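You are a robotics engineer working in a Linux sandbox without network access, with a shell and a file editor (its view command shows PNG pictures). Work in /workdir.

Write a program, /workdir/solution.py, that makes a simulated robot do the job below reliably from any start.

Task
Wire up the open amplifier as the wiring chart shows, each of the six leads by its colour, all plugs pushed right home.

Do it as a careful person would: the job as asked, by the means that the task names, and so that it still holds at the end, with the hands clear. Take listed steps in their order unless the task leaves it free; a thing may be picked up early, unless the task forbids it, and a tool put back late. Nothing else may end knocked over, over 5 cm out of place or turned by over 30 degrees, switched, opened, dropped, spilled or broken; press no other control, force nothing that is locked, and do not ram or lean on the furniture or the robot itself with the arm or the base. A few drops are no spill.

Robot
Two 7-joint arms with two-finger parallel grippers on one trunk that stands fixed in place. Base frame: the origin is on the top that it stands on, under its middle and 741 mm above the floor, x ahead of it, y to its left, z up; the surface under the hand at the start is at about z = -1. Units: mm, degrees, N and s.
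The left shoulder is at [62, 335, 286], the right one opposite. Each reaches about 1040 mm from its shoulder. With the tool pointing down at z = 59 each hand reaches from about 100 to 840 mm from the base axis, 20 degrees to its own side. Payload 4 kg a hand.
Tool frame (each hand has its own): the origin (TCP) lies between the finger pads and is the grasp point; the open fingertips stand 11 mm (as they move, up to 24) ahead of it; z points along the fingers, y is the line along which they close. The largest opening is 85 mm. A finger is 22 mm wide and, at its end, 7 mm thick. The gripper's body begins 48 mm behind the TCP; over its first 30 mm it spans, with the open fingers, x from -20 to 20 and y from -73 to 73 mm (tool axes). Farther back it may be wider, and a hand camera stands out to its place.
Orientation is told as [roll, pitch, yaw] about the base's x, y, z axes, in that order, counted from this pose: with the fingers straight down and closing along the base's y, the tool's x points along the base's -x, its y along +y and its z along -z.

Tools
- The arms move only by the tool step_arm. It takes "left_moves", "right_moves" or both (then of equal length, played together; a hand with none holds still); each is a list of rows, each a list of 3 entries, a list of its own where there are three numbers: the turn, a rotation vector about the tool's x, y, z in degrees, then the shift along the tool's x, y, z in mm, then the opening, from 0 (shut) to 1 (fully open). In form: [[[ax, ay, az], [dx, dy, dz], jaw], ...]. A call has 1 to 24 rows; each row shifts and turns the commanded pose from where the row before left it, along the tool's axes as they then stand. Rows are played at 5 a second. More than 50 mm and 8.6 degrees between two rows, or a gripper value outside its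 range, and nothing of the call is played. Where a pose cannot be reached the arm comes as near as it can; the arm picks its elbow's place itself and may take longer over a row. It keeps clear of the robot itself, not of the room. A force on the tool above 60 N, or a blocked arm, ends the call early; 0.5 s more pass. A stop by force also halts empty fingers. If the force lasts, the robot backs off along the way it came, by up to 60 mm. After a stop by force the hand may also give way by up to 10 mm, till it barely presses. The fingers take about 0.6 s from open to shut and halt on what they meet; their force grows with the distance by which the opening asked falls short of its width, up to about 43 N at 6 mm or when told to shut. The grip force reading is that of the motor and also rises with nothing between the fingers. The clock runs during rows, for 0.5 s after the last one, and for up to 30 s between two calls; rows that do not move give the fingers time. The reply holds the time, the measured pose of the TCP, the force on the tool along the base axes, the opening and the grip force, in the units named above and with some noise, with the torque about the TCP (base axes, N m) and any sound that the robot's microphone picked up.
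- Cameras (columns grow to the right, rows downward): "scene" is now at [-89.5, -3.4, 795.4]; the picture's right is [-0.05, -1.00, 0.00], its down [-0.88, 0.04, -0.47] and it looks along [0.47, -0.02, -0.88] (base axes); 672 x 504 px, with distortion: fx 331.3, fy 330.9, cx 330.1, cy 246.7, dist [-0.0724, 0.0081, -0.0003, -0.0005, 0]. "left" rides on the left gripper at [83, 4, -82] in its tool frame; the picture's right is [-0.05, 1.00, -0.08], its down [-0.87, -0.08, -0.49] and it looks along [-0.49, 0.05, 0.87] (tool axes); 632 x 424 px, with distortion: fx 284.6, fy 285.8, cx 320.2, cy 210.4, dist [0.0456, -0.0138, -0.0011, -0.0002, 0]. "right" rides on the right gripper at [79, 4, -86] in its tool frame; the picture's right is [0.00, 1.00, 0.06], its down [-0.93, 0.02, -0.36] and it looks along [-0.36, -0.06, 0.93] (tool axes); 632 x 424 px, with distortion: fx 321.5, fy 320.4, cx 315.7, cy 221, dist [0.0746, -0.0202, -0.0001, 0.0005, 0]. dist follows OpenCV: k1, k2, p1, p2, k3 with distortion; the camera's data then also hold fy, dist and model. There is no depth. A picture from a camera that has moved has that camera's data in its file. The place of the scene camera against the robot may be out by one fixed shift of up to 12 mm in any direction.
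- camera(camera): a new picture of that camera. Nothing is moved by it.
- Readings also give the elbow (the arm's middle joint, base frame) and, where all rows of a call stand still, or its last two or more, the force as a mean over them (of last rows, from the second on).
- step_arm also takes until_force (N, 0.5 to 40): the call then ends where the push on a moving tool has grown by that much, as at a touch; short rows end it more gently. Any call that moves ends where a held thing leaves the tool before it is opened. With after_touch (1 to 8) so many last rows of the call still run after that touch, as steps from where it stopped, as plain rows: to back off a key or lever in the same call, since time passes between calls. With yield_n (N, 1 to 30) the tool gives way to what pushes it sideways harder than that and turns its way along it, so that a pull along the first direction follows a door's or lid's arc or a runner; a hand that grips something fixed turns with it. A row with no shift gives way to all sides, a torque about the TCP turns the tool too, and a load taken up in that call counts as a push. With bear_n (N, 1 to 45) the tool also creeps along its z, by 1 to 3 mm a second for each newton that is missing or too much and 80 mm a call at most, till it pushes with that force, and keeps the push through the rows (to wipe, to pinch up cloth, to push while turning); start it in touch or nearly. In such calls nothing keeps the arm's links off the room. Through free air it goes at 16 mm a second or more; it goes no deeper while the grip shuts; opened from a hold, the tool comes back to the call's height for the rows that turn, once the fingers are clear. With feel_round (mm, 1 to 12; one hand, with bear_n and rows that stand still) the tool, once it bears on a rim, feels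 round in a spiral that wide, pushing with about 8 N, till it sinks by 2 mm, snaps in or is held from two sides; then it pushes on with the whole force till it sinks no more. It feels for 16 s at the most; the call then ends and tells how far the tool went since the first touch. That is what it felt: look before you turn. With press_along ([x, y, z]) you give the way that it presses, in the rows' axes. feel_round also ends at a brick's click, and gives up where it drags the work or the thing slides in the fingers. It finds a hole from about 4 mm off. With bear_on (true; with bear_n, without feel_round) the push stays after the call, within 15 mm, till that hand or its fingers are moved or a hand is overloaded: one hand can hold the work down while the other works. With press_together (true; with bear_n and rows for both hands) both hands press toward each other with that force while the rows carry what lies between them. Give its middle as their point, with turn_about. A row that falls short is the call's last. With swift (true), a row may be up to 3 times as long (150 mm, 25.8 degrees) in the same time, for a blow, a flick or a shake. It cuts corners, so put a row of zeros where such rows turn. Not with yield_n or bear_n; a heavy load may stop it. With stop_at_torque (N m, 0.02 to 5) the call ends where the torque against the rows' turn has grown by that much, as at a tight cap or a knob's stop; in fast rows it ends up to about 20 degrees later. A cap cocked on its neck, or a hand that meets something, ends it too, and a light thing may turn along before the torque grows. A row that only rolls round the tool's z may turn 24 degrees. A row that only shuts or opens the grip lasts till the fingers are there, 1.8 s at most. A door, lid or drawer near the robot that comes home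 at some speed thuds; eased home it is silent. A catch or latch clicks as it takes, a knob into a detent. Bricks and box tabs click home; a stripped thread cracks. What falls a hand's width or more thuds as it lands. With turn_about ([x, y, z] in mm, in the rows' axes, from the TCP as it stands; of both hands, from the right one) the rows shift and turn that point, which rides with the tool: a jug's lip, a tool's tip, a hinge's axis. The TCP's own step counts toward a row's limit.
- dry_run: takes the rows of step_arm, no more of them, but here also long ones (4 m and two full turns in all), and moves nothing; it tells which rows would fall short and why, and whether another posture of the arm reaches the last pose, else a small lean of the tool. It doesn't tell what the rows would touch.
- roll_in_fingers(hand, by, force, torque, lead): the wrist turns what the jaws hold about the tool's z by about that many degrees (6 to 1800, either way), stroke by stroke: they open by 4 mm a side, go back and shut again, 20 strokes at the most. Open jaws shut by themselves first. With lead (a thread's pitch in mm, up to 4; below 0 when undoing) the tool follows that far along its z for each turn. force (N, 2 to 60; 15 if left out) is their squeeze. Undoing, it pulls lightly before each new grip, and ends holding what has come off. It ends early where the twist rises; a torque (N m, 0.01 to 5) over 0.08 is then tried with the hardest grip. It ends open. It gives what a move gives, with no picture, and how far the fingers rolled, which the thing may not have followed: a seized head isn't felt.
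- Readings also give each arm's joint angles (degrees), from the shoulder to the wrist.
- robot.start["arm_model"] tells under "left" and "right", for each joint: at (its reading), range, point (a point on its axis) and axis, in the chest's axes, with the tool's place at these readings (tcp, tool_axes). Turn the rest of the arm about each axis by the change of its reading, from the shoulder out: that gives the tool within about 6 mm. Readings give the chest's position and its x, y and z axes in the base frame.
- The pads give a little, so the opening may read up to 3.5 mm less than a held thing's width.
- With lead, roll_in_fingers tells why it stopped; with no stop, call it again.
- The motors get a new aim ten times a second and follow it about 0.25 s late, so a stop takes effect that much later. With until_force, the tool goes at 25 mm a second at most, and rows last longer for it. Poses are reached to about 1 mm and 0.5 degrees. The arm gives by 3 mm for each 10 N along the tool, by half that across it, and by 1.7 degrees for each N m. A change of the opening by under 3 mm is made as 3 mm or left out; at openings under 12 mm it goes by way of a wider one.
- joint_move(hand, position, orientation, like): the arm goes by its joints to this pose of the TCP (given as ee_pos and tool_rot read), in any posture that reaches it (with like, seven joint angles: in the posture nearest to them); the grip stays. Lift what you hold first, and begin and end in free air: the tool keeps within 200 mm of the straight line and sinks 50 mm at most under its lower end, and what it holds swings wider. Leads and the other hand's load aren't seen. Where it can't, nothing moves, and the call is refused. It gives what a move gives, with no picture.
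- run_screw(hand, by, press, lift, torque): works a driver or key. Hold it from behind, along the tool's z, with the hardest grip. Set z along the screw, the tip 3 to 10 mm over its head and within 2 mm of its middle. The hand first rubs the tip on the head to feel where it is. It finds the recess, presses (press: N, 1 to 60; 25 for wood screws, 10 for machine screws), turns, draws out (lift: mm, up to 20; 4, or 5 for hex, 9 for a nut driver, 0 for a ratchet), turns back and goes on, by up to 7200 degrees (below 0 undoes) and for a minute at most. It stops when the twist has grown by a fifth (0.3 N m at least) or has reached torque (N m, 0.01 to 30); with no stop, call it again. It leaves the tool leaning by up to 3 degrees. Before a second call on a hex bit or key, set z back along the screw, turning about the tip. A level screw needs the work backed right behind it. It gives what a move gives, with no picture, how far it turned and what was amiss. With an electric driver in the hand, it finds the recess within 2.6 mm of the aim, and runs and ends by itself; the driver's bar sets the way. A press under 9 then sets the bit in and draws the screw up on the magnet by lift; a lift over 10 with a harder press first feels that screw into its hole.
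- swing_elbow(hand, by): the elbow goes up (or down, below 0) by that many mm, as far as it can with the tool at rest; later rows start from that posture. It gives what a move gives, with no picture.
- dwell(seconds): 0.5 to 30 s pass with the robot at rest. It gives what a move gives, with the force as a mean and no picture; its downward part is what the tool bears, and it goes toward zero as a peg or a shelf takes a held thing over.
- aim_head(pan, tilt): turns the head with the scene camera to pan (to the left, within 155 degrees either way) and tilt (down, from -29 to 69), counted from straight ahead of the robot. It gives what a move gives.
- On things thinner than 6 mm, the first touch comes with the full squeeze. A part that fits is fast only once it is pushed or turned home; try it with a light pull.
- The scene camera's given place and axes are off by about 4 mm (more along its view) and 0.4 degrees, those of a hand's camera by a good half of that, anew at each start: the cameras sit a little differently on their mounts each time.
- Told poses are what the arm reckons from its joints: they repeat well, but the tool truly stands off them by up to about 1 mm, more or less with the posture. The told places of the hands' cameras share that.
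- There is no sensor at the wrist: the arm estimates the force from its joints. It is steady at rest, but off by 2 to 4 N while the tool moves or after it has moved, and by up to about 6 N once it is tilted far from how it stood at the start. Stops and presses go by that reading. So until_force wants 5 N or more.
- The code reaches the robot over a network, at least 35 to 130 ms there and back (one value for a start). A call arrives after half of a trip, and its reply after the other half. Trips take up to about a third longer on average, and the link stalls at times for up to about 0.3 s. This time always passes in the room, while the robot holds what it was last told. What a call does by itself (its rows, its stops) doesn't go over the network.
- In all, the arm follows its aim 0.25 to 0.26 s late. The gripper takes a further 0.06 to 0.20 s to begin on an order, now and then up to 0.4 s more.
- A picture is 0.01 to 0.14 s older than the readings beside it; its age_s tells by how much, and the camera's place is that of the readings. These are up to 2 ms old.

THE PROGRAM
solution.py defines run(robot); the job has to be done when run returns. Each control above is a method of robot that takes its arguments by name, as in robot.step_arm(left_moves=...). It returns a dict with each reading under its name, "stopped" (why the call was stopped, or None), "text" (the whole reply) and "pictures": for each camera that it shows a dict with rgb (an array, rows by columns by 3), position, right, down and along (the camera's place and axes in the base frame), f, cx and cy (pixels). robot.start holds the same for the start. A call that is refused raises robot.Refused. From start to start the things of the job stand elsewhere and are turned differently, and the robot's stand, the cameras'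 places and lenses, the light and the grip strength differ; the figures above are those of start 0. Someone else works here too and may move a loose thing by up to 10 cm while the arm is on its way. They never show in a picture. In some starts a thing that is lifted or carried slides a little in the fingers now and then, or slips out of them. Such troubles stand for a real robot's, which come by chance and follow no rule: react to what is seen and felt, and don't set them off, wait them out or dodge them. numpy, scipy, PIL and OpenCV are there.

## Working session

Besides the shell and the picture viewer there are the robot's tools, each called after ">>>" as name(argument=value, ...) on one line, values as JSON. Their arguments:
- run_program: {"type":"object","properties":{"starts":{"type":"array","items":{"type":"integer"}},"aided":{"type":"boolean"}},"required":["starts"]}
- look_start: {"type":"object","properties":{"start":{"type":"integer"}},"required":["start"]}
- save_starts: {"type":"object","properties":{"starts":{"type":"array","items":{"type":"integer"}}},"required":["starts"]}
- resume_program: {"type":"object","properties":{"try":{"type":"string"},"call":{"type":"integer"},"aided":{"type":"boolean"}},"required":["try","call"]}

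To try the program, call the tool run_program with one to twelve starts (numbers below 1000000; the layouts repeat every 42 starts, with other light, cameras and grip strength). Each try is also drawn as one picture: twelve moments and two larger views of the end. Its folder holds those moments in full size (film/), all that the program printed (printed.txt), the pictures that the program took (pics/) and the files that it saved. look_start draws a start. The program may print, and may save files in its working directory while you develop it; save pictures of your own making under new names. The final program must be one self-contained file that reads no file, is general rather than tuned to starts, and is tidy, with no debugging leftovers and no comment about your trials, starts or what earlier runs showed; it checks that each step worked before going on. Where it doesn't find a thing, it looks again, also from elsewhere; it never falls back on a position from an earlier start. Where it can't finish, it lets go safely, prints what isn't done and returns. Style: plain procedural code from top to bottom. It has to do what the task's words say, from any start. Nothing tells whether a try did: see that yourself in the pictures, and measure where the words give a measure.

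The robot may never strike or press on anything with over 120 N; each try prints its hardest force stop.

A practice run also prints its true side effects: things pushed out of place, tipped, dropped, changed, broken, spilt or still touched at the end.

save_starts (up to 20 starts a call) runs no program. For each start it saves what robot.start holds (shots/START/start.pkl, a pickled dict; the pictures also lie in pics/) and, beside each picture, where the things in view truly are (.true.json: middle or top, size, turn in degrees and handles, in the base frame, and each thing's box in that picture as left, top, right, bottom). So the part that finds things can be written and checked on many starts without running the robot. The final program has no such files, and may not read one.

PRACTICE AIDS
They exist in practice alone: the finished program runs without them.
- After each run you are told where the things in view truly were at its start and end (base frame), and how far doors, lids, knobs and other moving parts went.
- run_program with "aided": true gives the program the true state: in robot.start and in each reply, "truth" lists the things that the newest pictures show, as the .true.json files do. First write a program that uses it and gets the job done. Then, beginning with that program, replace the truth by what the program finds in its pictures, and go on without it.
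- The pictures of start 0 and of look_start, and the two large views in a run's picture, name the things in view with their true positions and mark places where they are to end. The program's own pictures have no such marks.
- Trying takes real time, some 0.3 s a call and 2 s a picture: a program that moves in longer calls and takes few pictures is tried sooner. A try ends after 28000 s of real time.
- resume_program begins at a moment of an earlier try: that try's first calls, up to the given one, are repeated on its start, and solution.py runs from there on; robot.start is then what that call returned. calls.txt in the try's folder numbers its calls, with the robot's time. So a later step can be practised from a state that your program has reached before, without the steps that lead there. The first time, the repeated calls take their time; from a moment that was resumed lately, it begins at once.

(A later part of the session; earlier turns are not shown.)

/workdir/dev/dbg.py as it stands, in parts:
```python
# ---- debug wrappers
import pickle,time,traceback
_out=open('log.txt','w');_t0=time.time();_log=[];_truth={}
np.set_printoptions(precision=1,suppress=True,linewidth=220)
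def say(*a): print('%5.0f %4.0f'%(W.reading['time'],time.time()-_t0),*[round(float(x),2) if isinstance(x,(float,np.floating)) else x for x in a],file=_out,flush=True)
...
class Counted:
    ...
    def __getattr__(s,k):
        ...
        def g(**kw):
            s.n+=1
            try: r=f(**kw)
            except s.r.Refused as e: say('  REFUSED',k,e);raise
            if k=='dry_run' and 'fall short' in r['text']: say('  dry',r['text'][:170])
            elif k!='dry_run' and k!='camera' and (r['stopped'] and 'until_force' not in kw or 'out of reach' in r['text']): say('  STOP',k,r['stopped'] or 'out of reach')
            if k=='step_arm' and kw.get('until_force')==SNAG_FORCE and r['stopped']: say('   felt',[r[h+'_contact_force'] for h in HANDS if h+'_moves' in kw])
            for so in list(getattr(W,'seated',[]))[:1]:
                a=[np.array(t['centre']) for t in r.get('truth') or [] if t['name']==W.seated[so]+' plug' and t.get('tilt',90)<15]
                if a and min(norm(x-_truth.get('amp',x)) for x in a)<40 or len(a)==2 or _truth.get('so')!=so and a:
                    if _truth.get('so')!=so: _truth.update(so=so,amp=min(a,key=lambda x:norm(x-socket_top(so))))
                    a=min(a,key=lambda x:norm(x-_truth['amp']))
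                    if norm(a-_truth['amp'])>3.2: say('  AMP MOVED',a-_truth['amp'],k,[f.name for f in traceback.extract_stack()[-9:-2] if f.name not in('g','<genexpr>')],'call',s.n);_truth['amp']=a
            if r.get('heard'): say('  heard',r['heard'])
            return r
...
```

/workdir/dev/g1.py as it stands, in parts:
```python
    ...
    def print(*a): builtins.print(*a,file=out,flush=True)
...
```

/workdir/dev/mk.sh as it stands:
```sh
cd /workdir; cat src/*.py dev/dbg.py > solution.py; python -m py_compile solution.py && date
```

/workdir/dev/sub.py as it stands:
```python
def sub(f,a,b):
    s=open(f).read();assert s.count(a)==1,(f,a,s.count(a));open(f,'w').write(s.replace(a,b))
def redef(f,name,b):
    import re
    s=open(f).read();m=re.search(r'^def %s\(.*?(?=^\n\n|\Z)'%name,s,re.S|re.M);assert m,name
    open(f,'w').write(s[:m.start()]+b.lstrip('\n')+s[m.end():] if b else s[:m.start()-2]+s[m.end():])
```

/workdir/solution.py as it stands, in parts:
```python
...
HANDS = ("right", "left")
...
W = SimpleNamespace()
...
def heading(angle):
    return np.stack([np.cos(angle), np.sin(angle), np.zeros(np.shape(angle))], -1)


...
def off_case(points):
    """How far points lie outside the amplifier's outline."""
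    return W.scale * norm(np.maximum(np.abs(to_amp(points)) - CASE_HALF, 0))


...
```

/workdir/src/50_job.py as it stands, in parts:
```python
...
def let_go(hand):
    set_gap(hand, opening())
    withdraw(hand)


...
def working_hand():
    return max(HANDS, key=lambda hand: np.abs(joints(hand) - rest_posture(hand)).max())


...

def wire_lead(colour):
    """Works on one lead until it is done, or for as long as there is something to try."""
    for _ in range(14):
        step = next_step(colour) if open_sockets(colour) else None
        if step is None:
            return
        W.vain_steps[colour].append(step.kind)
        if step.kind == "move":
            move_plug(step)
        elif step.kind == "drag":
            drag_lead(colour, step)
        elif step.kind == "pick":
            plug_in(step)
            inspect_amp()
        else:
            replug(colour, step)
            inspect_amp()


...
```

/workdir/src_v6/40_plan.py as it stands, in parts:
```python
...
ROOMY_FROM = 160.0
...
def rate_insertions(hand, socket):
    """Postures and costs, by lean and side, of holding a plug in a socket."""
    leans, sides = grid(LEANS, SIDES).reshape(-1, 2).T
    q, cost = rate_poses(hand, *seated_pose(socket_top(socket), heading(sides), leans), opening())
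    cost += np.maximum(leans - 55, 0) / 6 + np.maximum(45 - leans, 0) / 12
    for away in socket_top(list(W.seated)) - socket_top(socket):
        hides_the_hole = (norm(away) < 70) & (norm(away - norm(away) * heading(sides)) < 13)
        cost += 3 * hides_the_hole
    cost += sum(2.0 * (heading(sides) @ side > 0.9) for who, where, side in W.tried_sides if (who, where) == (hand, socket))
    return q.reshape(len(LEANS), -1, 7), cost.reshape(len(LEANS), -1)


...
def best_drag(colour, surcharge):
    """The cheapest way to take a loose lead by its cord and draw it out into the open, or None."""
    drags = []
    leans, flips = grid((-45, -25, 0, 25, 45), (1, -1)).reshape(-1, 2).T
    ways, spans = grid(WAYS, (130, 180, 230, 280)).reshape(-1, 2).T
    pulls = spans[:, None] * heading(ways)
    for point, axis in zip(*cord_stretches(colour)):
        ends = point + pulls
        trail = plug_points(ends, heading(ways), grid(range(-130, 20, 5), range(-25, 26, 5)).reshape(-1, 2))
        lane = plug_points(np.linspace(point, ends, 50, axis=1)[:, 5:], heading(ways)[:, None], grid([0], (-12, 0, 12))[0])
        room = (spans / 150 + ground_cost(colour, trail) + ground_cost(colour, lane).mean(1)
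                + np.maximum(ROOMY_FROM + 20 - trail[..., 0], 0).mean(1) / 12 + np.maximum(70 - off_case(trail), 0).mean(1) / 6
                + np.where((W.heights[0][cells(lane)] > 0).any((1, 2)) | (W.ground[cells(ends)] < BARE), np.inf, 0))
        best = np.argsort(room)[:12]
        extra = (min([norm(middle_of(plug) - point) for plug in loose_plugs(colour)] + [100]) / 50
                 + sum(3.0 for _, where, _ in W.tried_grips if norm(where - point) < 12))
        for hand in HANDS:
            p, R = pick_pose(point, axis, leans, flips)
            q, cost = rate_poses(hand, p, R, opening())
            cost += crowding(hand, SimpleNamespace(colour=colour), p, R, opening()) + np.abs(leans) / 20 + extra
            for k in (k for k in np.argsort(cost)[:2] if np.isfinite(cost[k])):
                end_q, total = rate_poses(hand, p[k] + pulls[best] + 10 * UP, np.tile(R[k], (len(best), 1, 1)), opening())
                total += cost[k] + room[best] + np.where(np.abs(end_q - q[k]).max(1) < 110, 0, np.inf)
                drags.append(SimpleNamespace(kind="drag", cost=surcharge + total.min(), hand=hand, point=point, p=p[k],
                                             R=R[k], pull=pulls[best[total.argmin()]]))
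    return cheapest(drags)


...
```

```bash
cd /workdir; cat > /tmp/e.py <<'E'
exec(open('dev/sub.py').read())
J='src/50_job.py'
sub(J,'''        wire_lead(colour)
    for hand in HANDS:
''','''        try:
            wire_lead(colour)
        except robot.Refused as refusal:
            print(f"A move was refused while wiring the {colour} lead: {refusal}")
            let_go(working_hand())
    for hand in HANDS:
''')
sub('src/40_plan.py','''    cost += sum(2.0 * (heading(sides) @ side > 0.9) for who, where, side in W.tried_sides if (who, where) == (hand, socket))
''','''    cost += sum(2.0 * (heading(sides) @ side > 0.9) for who, where, side in W.tried_sides
                if (who, where) == (hand, socket))
''')
sub('src/40_plan.py','''                + np.maximum(ROOMY_FROM + 20 - trail[..., 0], 0).mean(1) / 12 + np.maximum(70 - off_case(trail), 0).mean(1) / 6
''','''                + np.maximum(ROOMY_FROM + 20 - trail[..., 0], 0).mean(1) / 12
                + np.maximum(70 - off_case(trail), 0).mean(1) / 6
''')
E
python /tmp/e.py; cat src/*.py > solution.py; python -m py_compile solution.py; python -m pyflakes solution.py 2>&1 | head; awk 'length>123{print FILENAME": "FNR}' src/*.py; python - <<'E'
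import re,ast
s=open('solution.py').read();t=ast.parse(s)
names=[n.name for n in t.body if isinstance(n,ast.FunctionDef)]+[x.id for n in t.body if isinstance(n,ast.Assign) for g in n.targets for x in ast.walk(g) if isinstance(x,ast.Name)]
print('unused',[n for n in names if len(re.findall(r'\b%s\b'%n,s))<2]);print([a for a in set(re.findall(r'W\.(\w+)',s)) if len(re.findall(r'W\.%s\b'%a,s))<2])
E
grep -n "open(\|pickle\|truth" solution.py; cp -r src src_v7
```

```text
python3.13: No module named pyflakes
src/40_plan.py: 162
src/50_job.py: 291
unused []
[]
```

>>> run_program(starts=[23,26,27,32,33,34,35])

```text
start 23: the program ran to its end; ended at 2015 s after 1047 calls; force stops 0; side effects: none; picture: runs/031_start23/film.png
truly, at the start (base frame, mm): yellow lead middle [66.0, 190.0, 1.0]; yellow plug middle [119.0, 141.0, 5.0], turned -115.0 degrees; yellow plug middle [153.0, 193.0, 5.0], turned -112.0 degrees; red lead middle [38.0, -185.0, 1.0]; red plug middle [3.0, -120.0, 5.0], turned 176.0 degrees; red plug middle [74.0, -103.0, 5.0], turned 111.0 degrees; white lead middle [206.0, 293.0, 1.0]; white plug middle [210.0, 227.0, 5.0], turned -143.0 degrees; white plug middle [253.0, 218.0, 5.0], turned -148.0 degrees; green lead middle [216.0, -275.0, 1.0]; green plug middle [285.0, -203.0, 5.0], turned 114.0 degrees; green plug middle [278.0, -280.0, 5.0], turned 118.0 degrees; blue lead middle [378.0, 290.0, 1.0]; blue plug middle [295.0, 223.0, 5.0], turned -33.0 degrees; blue plug middle [444.0, 226.0, 5.0], turned 4.0 degrees; purple lead middle [345.0, -311.0, 1.0]
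truly, at the end (base frame, mm): yellow lead middle [281.0, 53.0, 74.0]; yellow plug middle [300.0, 21.0, 53.0], turned -58.0 degrees; yellow plug middle [302.0, 80.0, 53.0], turned -170.0 degrees; red lead middle [259.0, -67.0, 92.0]; red plug middle [243.0, -47.0, 53.0], turned 144.0 degrees; red plug middle [298.0, -28.0, 53.0], turned 99.0 degrees; white lead middle [220.0, 81.0, 63.0]; white plug middle [215.0, 54.0, 50.0], turned 112.0 degrees; white plug middle [217.0, 117.0, 50.0], turned -21.0 degrees; green lead middle [184.0, -41.0, 85.0]; green plug middle [213.0, 9.0, 50.0], turned -33.0 degrees; green plug middle [199.0, -46.0, 50.0], turned -122.0 degrees; blue lead middle [234.0, -107.0, 69.0]; blue plug middle [210.0, -88.0, 53.0], turned -17.0 degrees; blue plug middle [296.0, -86.0, 53.0], turned 156.0 degrees; purple lead middle [229.0, -111.0, 70.0]

start 26: the program ran to its end; ended at 1631 s after 878 calls; force stops 0; side effects: none; picture: runs/031_start26/film.png
truly, at the start (base frame, mm): yellow lead middle [153.0, 341.0, -3.0]; yellow plug middle [130.0, 280.0, 1.0], turned -24.0 degrees; yellow plug middle [190.0, 267.0, 1.0], turned -166.0 degrees; red lead middle [200.0, -234.0, -3.0]; red plug middle [161.0, -193.0, 1.0], turned 41.0 degrees; red plug middle [149.0, -164.0, 1.0], turned 55.0 degrees; white lead middle [205.0, 370.0, -3.0]; white plug middle [261.0, 311.0, 1.0], turned 63.0 degrees; white plug middle [279.0, 357.0, 1.0], turned -101.0 degrees; green lead middle [332.0, -230.0, -3.0]; green plug middle [334.0, -138.0, 1.0], turned 156.0 degrees; green plug middle [385.0, -184.0, 1.0], turned -22.0 degrees; blue lead middle [418.0, 387.0, -3.0]; blue plug middle [375.0, 325.0, 1.0], turned -7.0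 degrees; blue plug middle [406.0, 313.0, 1.0], turned 137.0 degrees; purple lead middle [458.0, -193.0, -3.0]
truly, at the end (base frame, mm): yellow lead middle [381.0, 166.0, 95.0]; yellow plug middle [356.0, 134.0, 46.0], turned -131.0 degrees; yellow plug middle [346.0, 188.0, 46.0], turned -148.0 degrees; red lead middle [358.0, 59.0, 71.0]; red plug middle [318.0, 59.0, 46.0], turned 88.0 degrees; white lead middle [296.0, 166.0, 65.0]; white plug middle [271.0, 147.0, 44.0], turned -179.0 degrees; white plug middle [260.0, 205.0, 44.0], turned -142.0 degrees; green lead middle [295.0, 93.0, 112.0]; green plug middle [277.0, 52.0, 44.0], turned 89.0 degrees; green plug middle [279.0, 105.0, 44.0], turned -26.0 degrees; blue lead middle [320.0, 19.0, 63.0]; blue plug middle [295.0, 16.0, 46.0], turned -50.0 degrees; blue plug middle [374.0, 35.0, 46.0], turned 87.0 degrees; purple lead middle [340.0, -32.0, 108.0]; purple plug middle [382.0, -4.0, 46.0], turned 157.0 degrees

start 27: the program ran to its end; ended at 1881 s after 971 calls; force stops 0; side effects: none; picture: runs/031_start27/film.png
truly, at the start (base frame, mm): yellow lead middle [214.0, 341.0, 1.0]; yellow plug middle [251.0, 272.0, 5.0], turned 38.0 degrees; yellow plug middle [209.0, 277.0, 5.0], turned -163.0 degrees; red lead middle [144.0, -212.0, 1.0]; red plug middle [143.0, -124.0, 5.0], turned 174.0 degrees; red plug middle [206.0, -169.0, 5.0], turned -22.0 degrees; white lead middle [384.0, 377.0, 1.0]; white plug middle [310.0, 363.0, 5.0], turned 125.0 degrees; white plug middle [362.0, 278.0, 5.0], turned 151.0 degrees; green lead middle [283.0, -246.0, 1.0]; green plug middle [228.0, -171.0, 5.0], turned -161.0 degrees; green plug middle [309.0, -173.0, 5.0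], turned 177.0 degrees; blue lead middle [500.0, 394.0, 1.0]; blue plug middle [430.0, 353.0, 5.0], turned -49.0 degrees; blue plug middle [479.0, 317.0, 5.0], turned 142.0 degrees; purple lead middle [364.0, -234.0, 1.0]
truly, at the end (base frame, mm): yellow lead middle [312.0, 120.0, 83.0]; yellow plug middle [309.0, 109.0, 54.0], turned 127.0 degrees; yellow plug middle [311.0, 169.0, 54.0], turned -141.0 degrees; red lead middle [266.0, 68.0, 60.0]; red plug middle [251.0, 40.0, 53.0], turned 114.0 degrees; red plug middle [307.0, 60.0, 54.0], turned 21.0 degrees; white lead middle [189.0, 186.0, 82.0]; white plug middle [222.0, 143.0, 51.0], turned -54.0 degrees; white plug middle [224.0, 207.0, 51.0], turned -18.0 degrees; green lead middle [247.0, 75.0, 84.0]; green plug middle [207.0, 42.0, 51.0], turned 109.0 degrees; green plug middle [221.0, 97.0, 51.0], turned -129.0 degrees; blue lead middle [256.0, 38.0, 89.0]; blue plug middle [218.0, -1.0, 54.0], turned -129.0 degrees; blue plug middle [306.0, 2.0, 54.0], turned -32.0 degrees; purple lead middle [255.0, -19.0, 67.0]

start 32: the program ran to its end; ended at 2604 s after 1229 calls; force stops 0; side effects: none; picture: runs/031_start32/film.png
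truly, at the start (base frame, mm): yellow lead middle [159.0, 296.0, -4.0]; yellow plug middle [155.0, 212.0, -1.0], turned -151.0 degrees; yellow plug middle [212.0, 245.0, -1.0], turned -149.0 degrees; red lead middle [147.0, -279.0, -3.0]; red plug middle [170.0, -205.0, -1.0], turned -16.0 degrees; red plug middle [128.0, -217.0, -1.0], turned 1.0 degrees; white lead middle [289.0, 282.0, -4.0]; white plug middle [280.0, 201.0, -1.0], turned 16.0 degrees; white plug middle [312.0, 211.0, -1.0], turned 161.0 degrees; green lead middle [364.0, -297.0, -4.0]; green plug middle [312.0, -237.0, -1.0], turned -164.0 degrees; green plug middle [348.0, -220.0, -1.0], turned 36.0 degrees; blue lead middle [348.0, 286.0, -4.0]; blue plug middle [349.0, 190.0, -1.0], turned -15.0 degrees; blue plug middle [421.0, 278.0, -1.0], turned -125.0 degrees; purple lead middle [448.0, -276.0, -4.0]
truly, at the end (base frame, mm): yellow lead middle [305.0, 77.0, 76.0]; yellow plug middle [310.0, 21.0, 46.0], turned -79.0 degrees; yellow plug middle [298.0, 76.0, 45.0], turned -130.0 degrees; red lead middle [284.0, -17.0, 95.0]; red plug middle [273.0, -57.0, 45.0], turned 37.0 degrees; red plug middle [320.0, -26.0, 45.0], turned 152.0 degrees; white lead middle [231.0, 58.0, 55.0]; white plug middle [209.0, 90.0, 43.0], turned -111.0 degrees; white plug middle [222.0, 31.0, 43.0], turned 43.0 degrees; green lead middle [262.0, -31.0, 72.0]; green plug middle [232.0, -66.0, 43.0], turned 50.0 degrees; green plug middle [232.0, -11.0, 43.0], turned 172.0 degrees; blue lead middle [291.0, -101.0, 112.0]; blue plug middle [252.0, -102.0, 45.0], turned -10.0 degrees; blue plug middle [332.0, -79.0, 45.0], turned -32.0 degrees; purple lead middle [302.0, -151.0, 65.0]

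start 33: the program ran to its end; ended at 3586 s after 1829 calls; force stops 0; side effects: pressed on the robot itself with the arm or base; picture: runs/031_start33/film.png
truly, at the start (base frame, mm): yellow lead middle [88.0, 541.0, -5.0]; red lead middle [99.0, 24.0, -5.0]; red plug middle [88.0, 91.0, -2.0], turned -56.0 degrees; red plug middle [185.0, 72.0, -2.0], turned -10.0 degrees; white lead middle [255.0, 581.0, -5.0]; white plug middle [286.0, 497.0, -2.0], turned 51.0 degrees; white plug middle [329.0, 559.0, -2.0], turned 167.0 degrees; green lead middle [260.0, -25.0, -2.0]; green plug middle [295.0, 51.0, -1.0], turned -178.0 degrees; green plug middle [276.0, 40.0, -2.0], turned 172.0 degrees; blue lead middle [401.0, 553.0, -5.0]; blue plug middle [335.0, 514.0, -2.0], turned -31.0 degrees; blue plug middle [396.0, 463.0, -2.0], turned 154.0 degrees; purple lead middle [385.0, -79.0, -5.0]; purple plug middle [353.0, 16.0, -2.0], turned 179.0 degrees; purple plug middle [438.0, -36.0, -2.0], turned -179.0 degrees
truly, at the end (base frame, mm): yellow lead middle [344.0, 321.0, 93.0]; yellow plug middle [339.0, 282.0, 47.0], turned 136.0 degrees; yellow plug middle [341.0, 341.0, 47.0], turned 58.0 degrees; red lead middle [295.0, 262.0, 75.0]; red plug middle [336.0, 233.0, 47.0], turned 151.0 degrees; white lead middle [217.0, 397.0, 25.0]; white plug middle [202.0, 429.0, -1.0], turned -98.0 degrees; white plug middle [251.0, 376.0, 42.0], turned -47.0 degrees; green lead middle [224.0, 254.0, 64.0]; green plug middle [237.0, 218.0, 44.0], turned -162.0 degrees; green plug middle [251.0, 272.0, 44.0], turned 163.0 degrees; blue lead middle [279.0, 195.0, 71.0]; blue plug middle [246.0, 176.0, 46.0], turned -49.0 degrees; blue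 plug middle [333.0, 177.0, 47.0], turned 49.0 degrees; purple lead middle [287.0, 173.0, 88.0]; purple plug middle [331.0, 133.0, 46.0], turned 123.0 degrees
Not done: the white lead is not plugged into PLAYER OUT.
Not done: the white lead is not plugged into TONE IN.

start 34: the program ran to its end; ended at 1752 s after 926 calls; force stops 0; side effects: none; picture: runs/031_start34/film.png
truly, at the start (base frame, mm): yellow lead middle [317.0, 329.0, 2.0]; yellow plug middle [265.0, 269.0, 5.0], turned 153.0 degrees; yellow plug middle [301.0, 255.0, 5.0], turned 154.0 degrees; red lead middle [193.0, -270.0, 1.0]; red plug middle [189.0, -170.0, 5.0], turned 163.0 degrees; red plug middle [291.0, -275.0, 5.0], turned -73.0 degrees; white lead middle [372.0, 333.0, 3.0]; white plug middle [353.0, 259.0, 5.0], turned 3.0 degrees; white plug middle [392.0, 253.0, 5.0], turned 0.0 degrees; green lead middle [382.0, -293.0, 1.0]; green plug middle [358.0, -222.0, 5.0], turned 13.0 degrees; green plug middle [377.0, -212.0, 5.0], turned -177.0 degrees; blue lead middle [491.0, 331.0, 1.0]; blue plug middle [412.0, 280.0, 5.0], turned -23.0 degrees; blue plug middle [508.0, 257.0, 5.0], turned -49.0 degrees; purple lead middle [459.0, -327.0, 1.0]
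truly, at the end (base frame, mm): yellow lead middle [344.0, 102.0, 91.0]; yellow plug middle [324.0, 49.0, 54.0], turned -110.0 degrees; yellow plug middle [325.0, 110.0, 54.0], turned -140.0 degrees; red lead middle [274.0, 19.0, 82.0]; red plug middle [324.0, -1.0, 54.0], turned 106.0 degrees; red plug middle [267.0, -22.0, 54.0], turned 151.0 degrees; white lead middle [257.0, 94.0, 73.0]; white plug middle [236.0, 82.0, 52.0], turned 129.0 degrees; white plug middle [236.0, 147.0, 52.0], turned -137.0 degrees; green lead middle [245.0, 26.0, 95.0]; green plug middle [222.0, -21.0, 52.0], turned -101.0 degrees; green plug middle [235.0, 35.0, 52.0], turned 145.0 degrees; blue lead middle [262.0, -78.0, 93.0]; blue plug middle [234.0, -64.0, 54.0], turned -19.0 degrees; blue plug middle [323.0, -60.0, 55.0], turned 89.0 degrees; purple lead middle [271.0, -120.0, 83.0]

start 35: the program ran to its end; ended at 1642 s after 915 calls; force stops 0; side effects: none; picture: runs/031_start35/film.png
truly, at the start (base frame, mm): yellow lead middle [192.0, 359.0, 3.0]; yellow plug middle [216.0, 291.0, 6.0], turned -155.0 degrees; yellow plug middle [268.0, 322.0, 6.0], turned -124.0 degrees; red lead middle [225.0, -119.0, 4.0]; red plug middle [179.0, -57.0, 6.0], turned 40.0 degrees; red plug middle [159.0, -106.0, 6.0], turned 69.0 degrees; white lead middle [365.0, 356.0, 3.0]; white plug middle [303.0, 319.0, 6.0], turned -7.0 degrees; white plug middle [340.0, 273.0, 6.0], turned 159.0 degrees; green lead middle [331.0, -308.0, 3.0]; green plug middle [256.0, -263.0, 6.0], turned -144.0 degrees; green plug middle [309.0, -237.0, 6.0], turned -157.0 degrees; blue lead middle [425.0, 301.0, 3.0]; blue plug middle [444.0, 240.0, 6.0], turned 50.0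 degrees; blue plug middle [466.0, 231.0, 6.0], turned -178.0 degrees; purple lead middle [431.0, -270.0, 3.0]
truly, at the end (base frame, mm): yellow lead middle [392.0, 112.0, 78.0]; yellow plug middle [379.0, 63.0, 52.0], turned 103.0 degrees; yellow plug middle [379.0, 119.0, 52.0], turned -147.0 degrees; red lead middle [334.0, 23.0, 104.0]; red plug middle [380.0, 16.0, 52.0], turned 123.0 degrees; white lead middle [284.0, 115.0, 61.0]; white plug middle [296.0, 91.0, 50.0], turned 116.0 degrees; green lead middle [320.0, 3.0, 94.0]; green plug middle [297.0, 48.0, 50.0], turned -32.0 degrees; green plug middle [286.0, -4.0, 50.0], turned -70.0 degrees; blue lead middle [333.0, -30.0, 102.0]; blue plug middle [380.0, -38.0, 52.0], turned -35.0 degrees; blue plug middle [297.0, -44.0, 52.0], turned 77.0 degrees; purple lead middle [343.0, -104.0, 99.0]; purple plug middle [380.0, -80.0, 52.0], turned -110.0 degrees; purple plug middle [298.0, -83.0, 52.0], turned 126.0 degrees
```

View /workdir/runs/031_start33/film.png

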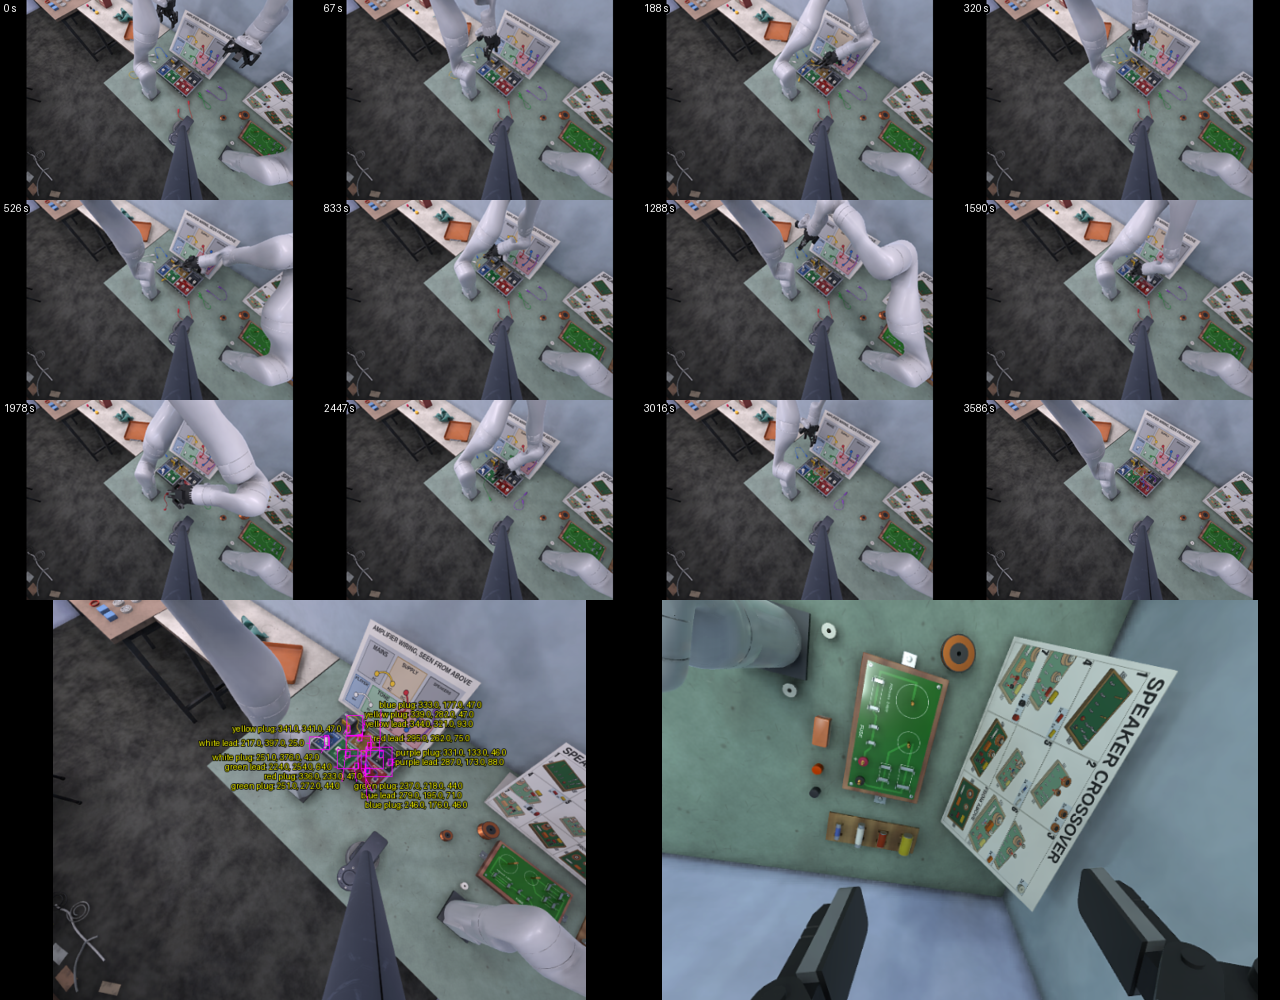

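```bash
cd /workdir; python - <<'E'
exec(open('dev/sub.py').read())
sub('dev/dbg.py',"            if r.get('heard'): say(","""            if 'left_joint angles' in r and k not in('camera','dry_run'): print(json.dumps([s.n,k,r['time'],[r[h+'_joint angles'] for h in HANDS],[r[h+'_contact_force'] for h in HANDS],[r[h+'_finger_gap'] for h in HANDS],r['stopped'],[f.name for f in traceback.extract_stack()[-9:-2] if f.name not in('g','<genexpr>')],kw if k=='joint_move' or len(kw.get('left_moves') or kw.get('right_moves') or [])>3 else None]),file=_jo,flush=True)
            if r.get('heard'): say(""")
sub('dev/dbg.py',"import pickle,time,traceback\n","import pickle,time,traceback,json\n_jo=open('joints.txt','w')\n")
E
sh dev/mk.sh
```

```text
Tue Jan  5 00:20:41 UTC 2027
```

>>> run_program(starts=[33,75,32,36,37,38,39,40,41])

```text
start 33: the program ran to its end; ended at 2064 s after 1051 calls; force stops 0; side effects: none; picture: runs/032_start33/film.png
truly, at the start (base frame, mm): yellow lead middle [88.0, 541.0, -5.0]; red lead middle [99.0, 24.0, -5.0]; red plug middle [88.0, 91.0, -2.0], turned -56.0 degrees; red plug middle [185.0, 72.0, -2.0], turned -10.0 degrees; white lead middle [255.0, 581.0, -5.0]; white plug middle [286.0, 497.0, -2.0], turned 51.0 degrees; white plug middle [329.0, 559.0, -2.0], turned 167.0 degrees; green lead middle [260.0, -25.0, -2.0]; green plug middle [295.0, 51.0, -1.0], turned -178.0 degrees; green plug middle [276.0, 40.0, -2.0], turned 172.0 degrees; blue lead middle [401.0, 553.0, -5.0]; blue plug middle [335.0, 514.0, -2.0], turned -31.0 degrees; blue plug middle [396.0, 463.0, -2.0], turned 154.0 degrees; purple lead middle [385.0, -79.0, -5.0]; purple plug middle [353.0, 16.0, -2.0], turned 179.0 degrees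; purple plug middle [438.0, -36.0, -2.0], turned -179.0 degrees
truly, at the end (base frame, mm): yellow lead middle [339.0, 312.0, 59.0]; yellow plug middle [341.0, 341.0, 47.0], turned 89.0 degrees; yellow plug middle [338.0, 282.0, 47.0], turned -151.0 degrees; red lead middle [296.0, 261.0, 93.0]; red plug middle [280.0, 215.0, 47.0], turned 122.0 degrees; white lead middle [264.0, 364.0, 66.0]; white plug middle [254.0, 317.0, 44.0], turned 52.0 degrees; white plug middle [257.0, 380.0, 44.0], turned 99.0 degrees; green lead middle [262.0, 237.0, 104.0]; green plug middle [251.0, 272.0, 44.0], turned -35.0 degrees; green plug middle [237.0, 218.0, 44.0], turned -135.0 degrees; blue lead middle [273.0, 178.0, 64.0]; blue plug middle [246.0, 176.0, 46.0], turned -59.0 degrees; blue plug middle [333.0, 176.0, 46.0], turned 38.0 degrees; purple lead middle [266.0, 142.0, 103.0]; purple plug middle [244.0, 135.0, 46.0], turned 120.0 degrees

start 75: the program ran to its end; ended at 3312 s after 1710 calls; force stops 0; side effects: none; picture: runs/032_start75/film.png
truly, at the start (base frame, mm): yellow lead middle [88.0, 541.0, -5.0]; red lead middle [99.0, 24.0, -5.0]; red plug middle [88.0, 91.0, -2.0], turned -56.0 degrees; red plug middle [185.0, 72.0, -2.0], turned -10.0 degrees; white lead middle [255.0, 581.0, -5.0]; white plug middle [286.0, 497.0, -2.0], turned 51.0 degrees; white plug middle [329.0, 559.0, -2.0], turned 167.0 degrees; green lead middle [260.0, -25.0, -2.0]; green plug middle [295.0, 51.0, -1.0], turned -178.0 degrees; green plug middle [276.0, 40.0, -2.0], turned 172.0 degrees; blue lead middle [401.0, 553.0, -5.0]; blue plug middle [335.0, 514.0, -2.0], turned -31.0 degrees; blue plug middle [396.0, 463.0, -2.0], turned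 154.0 degrees; purple lead middle [385.0, -79.0, -5.0]; purple plug middle [353.0, 16.0, -2.0], turned 179.0 degrees; purple plug middle [438.0, -36.0, -2.0], turned -179.0 degrees
truly, at the end (base frame, mm): yellow lead middle [333.0, 307.0, 62.0]; yellow plug middle [342.0, 341.0, 47.0], turned 57.0 degrees; yellow plug middle [338.0, 282.0, 47.0], turned 1.0 degrees; red lead middle [286.0, 238.0, 85.0]; red plug middle [280.0, 216.0, 47.0], turned 114.0 degrees; red plug middle [336.0, 233.0, 47.0], turned 84.0 degrees; white lead middle [266.0, 363.0, 65.0]; white plug middle [254.0, 317.0, 44.0], turned 41.0 degrees; white plug middle [257.0, 380.0, 44.0], turned 98.0 degrees; green lead middle [217.0, 242.0, 111.0]; green plug middle [251.0, 272.0, 44.0], turned 140.0 degrees; green plug middle [237.0, 218.0, 44.0], turned -138.0 degrees; blue lead middle [274.0, 198.0, 85.0]; blue plug middle [247.0, 176.0, 47.0], turned -57.0 degrees; blue plug middle [333.0, 176.0, 46.0], turned 48.0 degrees; purple lead middle [265.0, 138.0, 101.0]

start 32: the program ran to its end; ended at 2738 s after 1229 calls; force stops 0; side effects: none; picture: runs/032_start32/film.png
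truly, at the start (base frame, mm): yellow lead middle [159.0, 296.0, -4.0]; yellow plug middle [155.0, 212.0, -1.0], turned -151.0 degrees; yellow plug middle [212.0, 245.0, -1.0], turned -149.0 degrees; red lead middle [147.0, -279.0, -3.0]; red plug middle [170.0, -205.0, -1.0], turned -16.0 degrees; red plug middle [128.0, -217.0, -1.0], turned 1.0 degrees; white lead middle [289.0, 282.0, -4.0]; white plug middle [280.0, 201.0, -1.0], turned 16.0 degrees; white plug middle [312.0, 211.0, -1.0], turned 161.0 degrees; green lead middle [364.0, -297.0, -4.0]; green plug middle [312.0, -237.0, -1.0], turned -164.0 degrees; green plug middle [348.0, -220.0, -1.0], turned 36.0 degrees; blue lead middle [348.0, 286.0, -4.0]; blue plug middle [349.0, 190.0, -1.0], turned -15.0 degrees; blue plug middle [421.0, 278.0, -1.0], turned -125.0 degrees; purple lead middle [448.0, -276.0, -4.0]
truly, at the end (base frame, mm): yellow lead middle [317.0, 75.0, 83.0]; yellow plug middle [310.0, 21.0, 45.0], turned -95.0 degrees; yellow plug middle [298.0, 76.0, 46.0], turned -128.0 degrees; red lead middle [487.0, -275.0, 2.0]; red plug middle [442.0, -338.0, -1.0], turned -36.0 degrees; red plug middle [436.0, -322.0, -1.0], turned -47.0 degrees; white lead middle [205.0, 87.0, 94.0]; white plug middle [209.0, 91.0, 43.0], turned -102.0 degrees; white plug middle [222.0, 31.0, 43.0], turned 34.0 degrees; green lead middle [257.0, -43.0, 102.0]; green plug middle [232.0, -66.0, 43.0], turned 61.0 degrees; green plug middle [232.0, -11.0, 43.0], turned 175.0 degrees; blue lead middle [285.0, -103.0, 112.0]; blue plug middle [332.0, -79.0, 45.0], turned 29.0 degrees; blue plug middle [252.0, -102.0, 45.0], turned 126.0 degrees; purple lead middle [292.0, -124.0, 111.0]
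Not done: the red lead is not plugged into POWER DC.
Not done: the red lead is not plugged into SUPPLY DC.

start 36: the program ran to its end; ended at 1850 s after 1015 calls; force stops 0; side effects: none; picture: runs/032_start36/film.png
truly, at the start (base frame, mm): yellow lead middle [97.0, 481.0, -3.0]; red lead middle [225.0, -90.0, -3.0]; red plug middle [164.0, -71.0, 0.0], turned 32.0 degrees; red plug middle [173.0, -21.0, 0.0], turned 64.0 degrees; white lead middle [358.0, 480.0, -3.0]; white plug middle [306.0, 418.0, 0.0], turned 158.0 degrees; white plug middle [397.0, 396.0, 0.0], turned 74.0 degrees; green lead middle [369.0, -71.0, -2.0]; green plug middle [333.0, 7.0, 0.0], turned -143.0 degrees; green plug middle [324.0, -40.0, 0.0], turned 24.0 degrees; blue lead middle [487.0, 515.0, -3.0]; blue plug middle [433.0, 477.0, 0.0], turned 170.0 degrees; blue plug middle [482.0, 424.0, 0.0], turned 140.0 degrees; purple lead middle [432.0, -119.0, -3.0]; purple plug middle [487.0, -81.0, 1.0], turned -127.0 degrees; purple plug middle [480.0, -59.0, 0.0], turned -27.0 degrees
truly, at the end (base frame, mm): yellow lead middle [363.0, 258.0, 111.0]; yellow plug middle [342.0, 281.0, 47.0], turned -157.0 degrees; yellow plug middle [340.0, 223.0, 47.0], turned -85.0 degrees; red lead middle [292.0, 148.0, 76.0]; red plug middle [337.0, 175.0, 47.0], turned -69.0 degrees; red plug middle [283.0, 158.0, 47.0], turned 118.0 degrees; white lead middle [260.0, 313.0, 83.0]; white plug middle [260.0, 318.0, 45.0], turned 79.0 degrees; green lead middle [235.0, 159.0, 88.0]; green plug middle [255.0, 213.0, 45.0], turned 133.0 degrees; green plug middle [241.0, 160.0, 45.0], turned 144.0 degrees; blue lead middle [272.0, 141.0, 88.0]; blue plug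 middle [250.0, 119.0, 47.0], turned -61.0 degrees; blue plug middle [334.0, 120.0, 47.0], turned 54.0 degrees; purple lead middle [289.0, 101.0, 100.0]; purple plug middle [332.0, 78.0, 47.0], turned -125.0 degrees

start 37: the program ran to its end; ended at 1707 s after 908 calls; force stops 0; side effects: none; picture: runs/032_start37/film.png
truly, at the start (base frame, mm): yellow lead middle [135.0, 239.0, 0.0]; yellow plug middle [178.0, 167.0, 3.0], turned 43.0 degrees; yellow plug middle [216.0, 243.0, 3.0], turned -103.0 degrees; red lead middle [122.0, -170.0, 0.0]; red plug middle [75.0, -118.0, 3.0], turned 8.0 degrees; red plug middle [135.0, -80.0, 3.0], turned 13.0 degrees; white lead middle [269.0, 292.0, 0.0]; white plug middle [240.0, 201.0, 3.0], turned -2.0 degrees; white plug middle [293.0, 232.0, 3.0], turned 172.0 degrees; green lead middle [311.0, -292.0, 1.0]; green plug middle [362.0, -238.0, 3.0], turned 162.0 degrees; green plug middle [327.0, -222.0, 3.0], turned -36.0 degrees; blue lead middle [437.0, 289.0, 0.0]; blue plug middle [365.0, 256.0, 3.0], turned -39.0 degrees; blue plug middle [446.0, 203.0, 3.0], turned -174.0 degrees; purple lead middle [412.0, -350.0, 0.0]
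truly, at the end (base frame, mm): yellow lead middle [372.0, -2.0, 67.0]; yellow plug middle [373.0, -19.0, 51.0], turned -101.0 degrees; yellow plug middle [378.0, 39.0, 51.0], turned -178.0 degrees; red lead middle [349.0, -106.0, 75.0]; red plug middle [312.0, -83.0, 51.0], turned 159.0 degrees; red plug middle [368.0, -68.0, 51.0], turned 147.0 degrees; white lead middle [271.0, 30.0, 88.0]; white plug middle [296.0, 81.0, 49.0], turned -176.0 degrees; white plug middle [290.0, 19.0, 49.0], turned -49.0 degrees; green lead middle [308.0, -55.0, 107.0]; green plug middle [269.0, -79.0, 49.0], turned -96.0 degrees; green plug middle [286.0, -26.0, 49.0], turned 56.0 degrees; blue lead middle [297.0, -120.0, 102.0]; blue plug middle [277.0, -121.0, 51.0], turned -17.0 degrees; blue plug middle [363.0, -124.0, 51.0], turned 73.0 degrees; purple lead middle [315.0, -183.0, 73.0]

start 38: the program ran to its end; ended at 2026 s after 961 calls; force stops 0; side effects: none; picture: runs/032_start38/film.png
truly, at the start (base frame, mm): yellow lead middle [182.0, 286.0, 1.0]; yellow plug middle [157.0, 217.0, 5.0], turned 173.0 degrees; yellow plug middle [237.0, 212.0, 5.0], turned -161.0 degrees; red lead middle [227.0, -378.0, 1.0]; red plug middle [164.0, -327.0, 5.0], turned 41.0 degrees; red plug middle [200.0, -308.0, 5.0], turned -149.0 degrees; white lead middle [237.0, 315.0, 1.0]; white plug middle [260.0, 234.0, 5.0], turned -177.0 degrees; white plug middle [293.0, 265.0, 5.0], turned -136.0 degrees; green lead middle [244.0, -310.0, 1.0]; green plug middle [216.0, -216.0, 5.0], turned -173.0 degrees; green plug middle [276.0, -256.0, 5.0], turned -22.0 degrees; blue lead middle [388.0, 274.0, 1.0]; blue plug middle [402.0, 185.0, 5.0], turned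 180.0 degrees; blue plug middle [463.0, 248.0, 5.0], turned 145.0 degrees; purple lead middle [435.0, -342.0, 1.0]
truly, at the end (base frame, mm): yellow lead middle [244.0, 77.0, 90.0]; yellow plug middle [266.0, 33.0, 55.0], turned 174.0 degrees; yellow plug middle [266.0, 94.0, 55.0], turned 175.0 degrees; red lead middle [210.0, -47.0, 105.0]; red plug middle [209.0, -39.0, 55.0], turned -160.0 degrees; red plug middle [266.0, -18.0, 55.0], turned 173.0 degrees; white lead middle [198.0, 111.0, 113.0]; white plug middle [176.0, 66.0, 52.0], turned -55.0 degrees; white plug middle [177.0, 131.0, 52.0], turned -80.0 degrees; green lead middle [142.0, -19.0, 65.0]; green plug middle [176.0, 18.0, 53.0], turned -156.0 degrees; green plug middle [163.0, -39.0, 52.0], turned -132.0 degrees; blue lead middle [208.0, -45.0, 103.0]; blue plug middle [176.0, -82.0, 55.0], turned -72.0 degrees; blue plug middle [266.0, -77.0, 55.0], turned -62.0 degrees; purple lead middle [217.0, -92.0, 75.0]

start 39: the program ran to its end; ended at 1715 s after 914 calls; force stops 0; side effects: none; picture: runs/032_start39/film.png
truly, at the start (base frame, mm): yellow lead middle [157.0, 213.0, -2.0]; yellow plug middle [109.0, 143.0, 2.0], turned -8.0 degrees; yellow plug middle [205.0, 140.0, 2.0], turned -169.0 degrees; red lead middle [196.0, -273.0, -2.0]; red plug middle [146.0, -216.0, 2.0], turned 5.0 degrees; red plug middle [223.0, -189.0, 2.0], turned 6.0 degrees; white lead middle [295.0, 377.0, -2.0]; white plug middle [286.0, 287.0, 2.0], turned 28.0 degrees; white plug middle [350.0, 336.0, 2.0], turned -12.0 degrees; green lead middle [341.0, -217.0, -2.0]; green plug middle [277.0, -188.0, 2.0], turned 30.0 degrees; green plug middle [315.0, -129.0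, 2.0], turned 40.0 degrees; blue lead middle [425.0, 317.0, -2.0]; blue plug middle [398.0, 237.0, 2.0], turned -165.0 degrees; blue plug middle [501.0, 265.0, 2.0], turned -147.0 degrees; purple lead middle [417.0, -257.0, -2.0]
truly, at the end (base frame, mm): yellow lead middle [362.0, 117.0, 65.0]; yellow plug middle [387.0, 87.0, 47.0], turned -69.0 degrees; red lead middle [341.0, 50.0, 59.0]; white lead middle [315.0, 105.0, 73.0]; white plug middle [304.0, 109.0, 45.0], turned -125.0 degrees; white plug middle [299.0, 168.0, 45.0], turned 83.0 degrees; green lead middle [343.0, 33.0, 90.0]; green plug middle [301.0, 14.0, 45.0], turned 56.0 degrees; green plug middle [308.0, 67.0, 48.0], turned -68.0 degrees; blue lead middle [354.0, 7.0, 106.0]; blue plug middle [395.0, -12.0, 47.0], turned -77.0 degrees; blue plug middle [315.0, -23.0, 47.0], turned -11.0 degrees; purple lead middle [351.0, -81.0, 104.0]; purple plug middle [399.0, -52.0, 47.0], turned 136.0 degrees; purple plug middle [318.0, -62.0, 47.0], turned -172.0 degrees

start 40: the program ran to its end; ended at 1721 s after 905 calls; force stops 0; side effects: none; picture: runs/032_start40/film.png
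truly, at the start (base frame, mm): yellow lead middle [153.0, 353.0, 1.0]; yellow plug middle [153.0, 281.0, 5.0], turned 16.0 degrees; yellow plug middle [198.0, 284.0, 5.0], turned -165.0 degrees; red lead middle [165.0, -331.0, 1.0]; red plug middle [142.0, -262.0, 5.0], turned 3.0 degrees; red plug middle [210.0, -255.0, 5.0], turned -9.0 degrees; white lead middle [300.0, 353.0, 1.0]; white plug middle [291.0, 284.0, 5.0], turned -177.0 degrees; white plug middle [312.0, 270.0, 5.0], turned 172.0 degrees; green lead middle [383.0, -283.0, 1.0]; green plug middle [397.0, -237.0, 5.0], turned -176.0 degrees; green plug middle [336.0, -205.0, 5.0], turned 9.0 degrees; blue lead middle [378.0, 302.0, 1.0]; blue plug middle [424.0, 233.0, 5.0], turned -143.0 degrees; blue plug middle [427.0, 258.0, 5.0], turned 29.0 degrees; purple lead middle [467.0, -331.0, 1.0]
truly, at the end (base frame, mm): yellow lead middle [326.0, 100.0, 81.0]; yellow plug middle [327.0, 51.0, 53.0], turned -165.0 degrees; yellow plug middle [324.0, 110.0, 53.0], turned -161.0 degrees; red lead middle [279.0, 10.0, 94.0]; red plug middle [330.0, 2.0, 53.0], turned -156.0 degrees; red plug middle [276.0, -22.0, 53.0], turned 139.0 degrees; white lead middle [213.0, 103.0, 78.0]; white plug middle [235.0, 140.0, 51.0], turned 11.0 degrees; white plug middle [239.0, 77.0, 51.0], turned 179.0 degrees; green lead middle [250.0, 12.0, 102.0]; green plug middle [233.0, -24.0, 51.0], turned -93.0 degrees; green plug middle [241.0, 32.0, 51.0], turned 146.0 degrees; blue lead middle [270.0, -74.0, 70.0]; blue plug middle [332.0, -55.0, 53.0], turned -113.0 degrees; blue plug middle [247.0, -64.0, 53.0], turned -31.0 degrees; purple lead middle [271.0, -86.0, 81.0]

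start 41: the program ran to its end; ended at 1456 s after 826 calls; force stops 0; side effects: none; picture: runs/032_start41/film.png
truly, at the start (base frame, mm): yellow lead middle [252.0, 336.0, 0.0]; yellow plug middle [267.0, 290.0, 3.0], turned 22.0 degrees; yellow plug middle [238.0, 250.0, 3.0], turned 179.0 degrees; red lead middle [282.0, -338.0, 0.0]; red plug middle [225.0, -288.0, 3.0], turned -130.0 degrees; red plug middle [306.0, -253.0, 4.0], turned -17.0 degrees; white lead middle [349.0, 319.0, 0.0]; white plug middle [309.0, 266.0, 3.0], turned -9.0 degrees; white plug middle [363.0, 227.0, 3.0], turned -167.0 degrees; green lead middle [299.0, -253.0, 0.0]; green plug middle [277.0, -175.0, 3.0], turned 159.0 degrees; green plug middle [330.0, -178.0, 3.0], turned -170.0 degrees; blue lead middle [429.0, 325.0, 0.0]; blue plug middle [435.0, 290.0, 3.0], turned -138.0 degrees; blue plug middle [452.0, 231.0, 3.0], turned 165.0 degrees; purple lead middle [456.0, -235.0, 0.0]
truly, at the end (base frame, mm): yellow lead middle [317.0, 95.0, 80.0]; yellow plug middle [348.0, 64.0, 53.0], turned -131.0 degrees; yellow plug middle [345.0, 125.0, 53.0], turned -133.0 degrees; red lead middle [289.0, 10.0, 85.0]; red plug middle [295.0, -11.0, 53.0], turned 125.0 degrees; red plug middle [351.0, 13.0, 53.0], turned 121.0 degrees; white lead middle [226.0, 116.0, 83.0]; white plug middle [257.0, 90.0, 51.0], turned 3.0 degrees; white plug middle [253.0, 155.0, 51.0], turned 157.0 degrees; green lead middle [287.0, 3.0, 100.0]; green plug middle [260.0, 43.0, 51.0], turned -43.0 degrees; green plug middle [251.0, -14.0, 51.0], turned -83.0 degrees; blue lead middle [290.0, -26.0, 92.0]; blue plug middle [354.0, -46.0, 53.0], turned -124.0 degrees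; blue plug middle [265.0, -56.0, 53.0], turned -23.0 degrees; purple lead middle [295.0, -59.0, 88.0]
```

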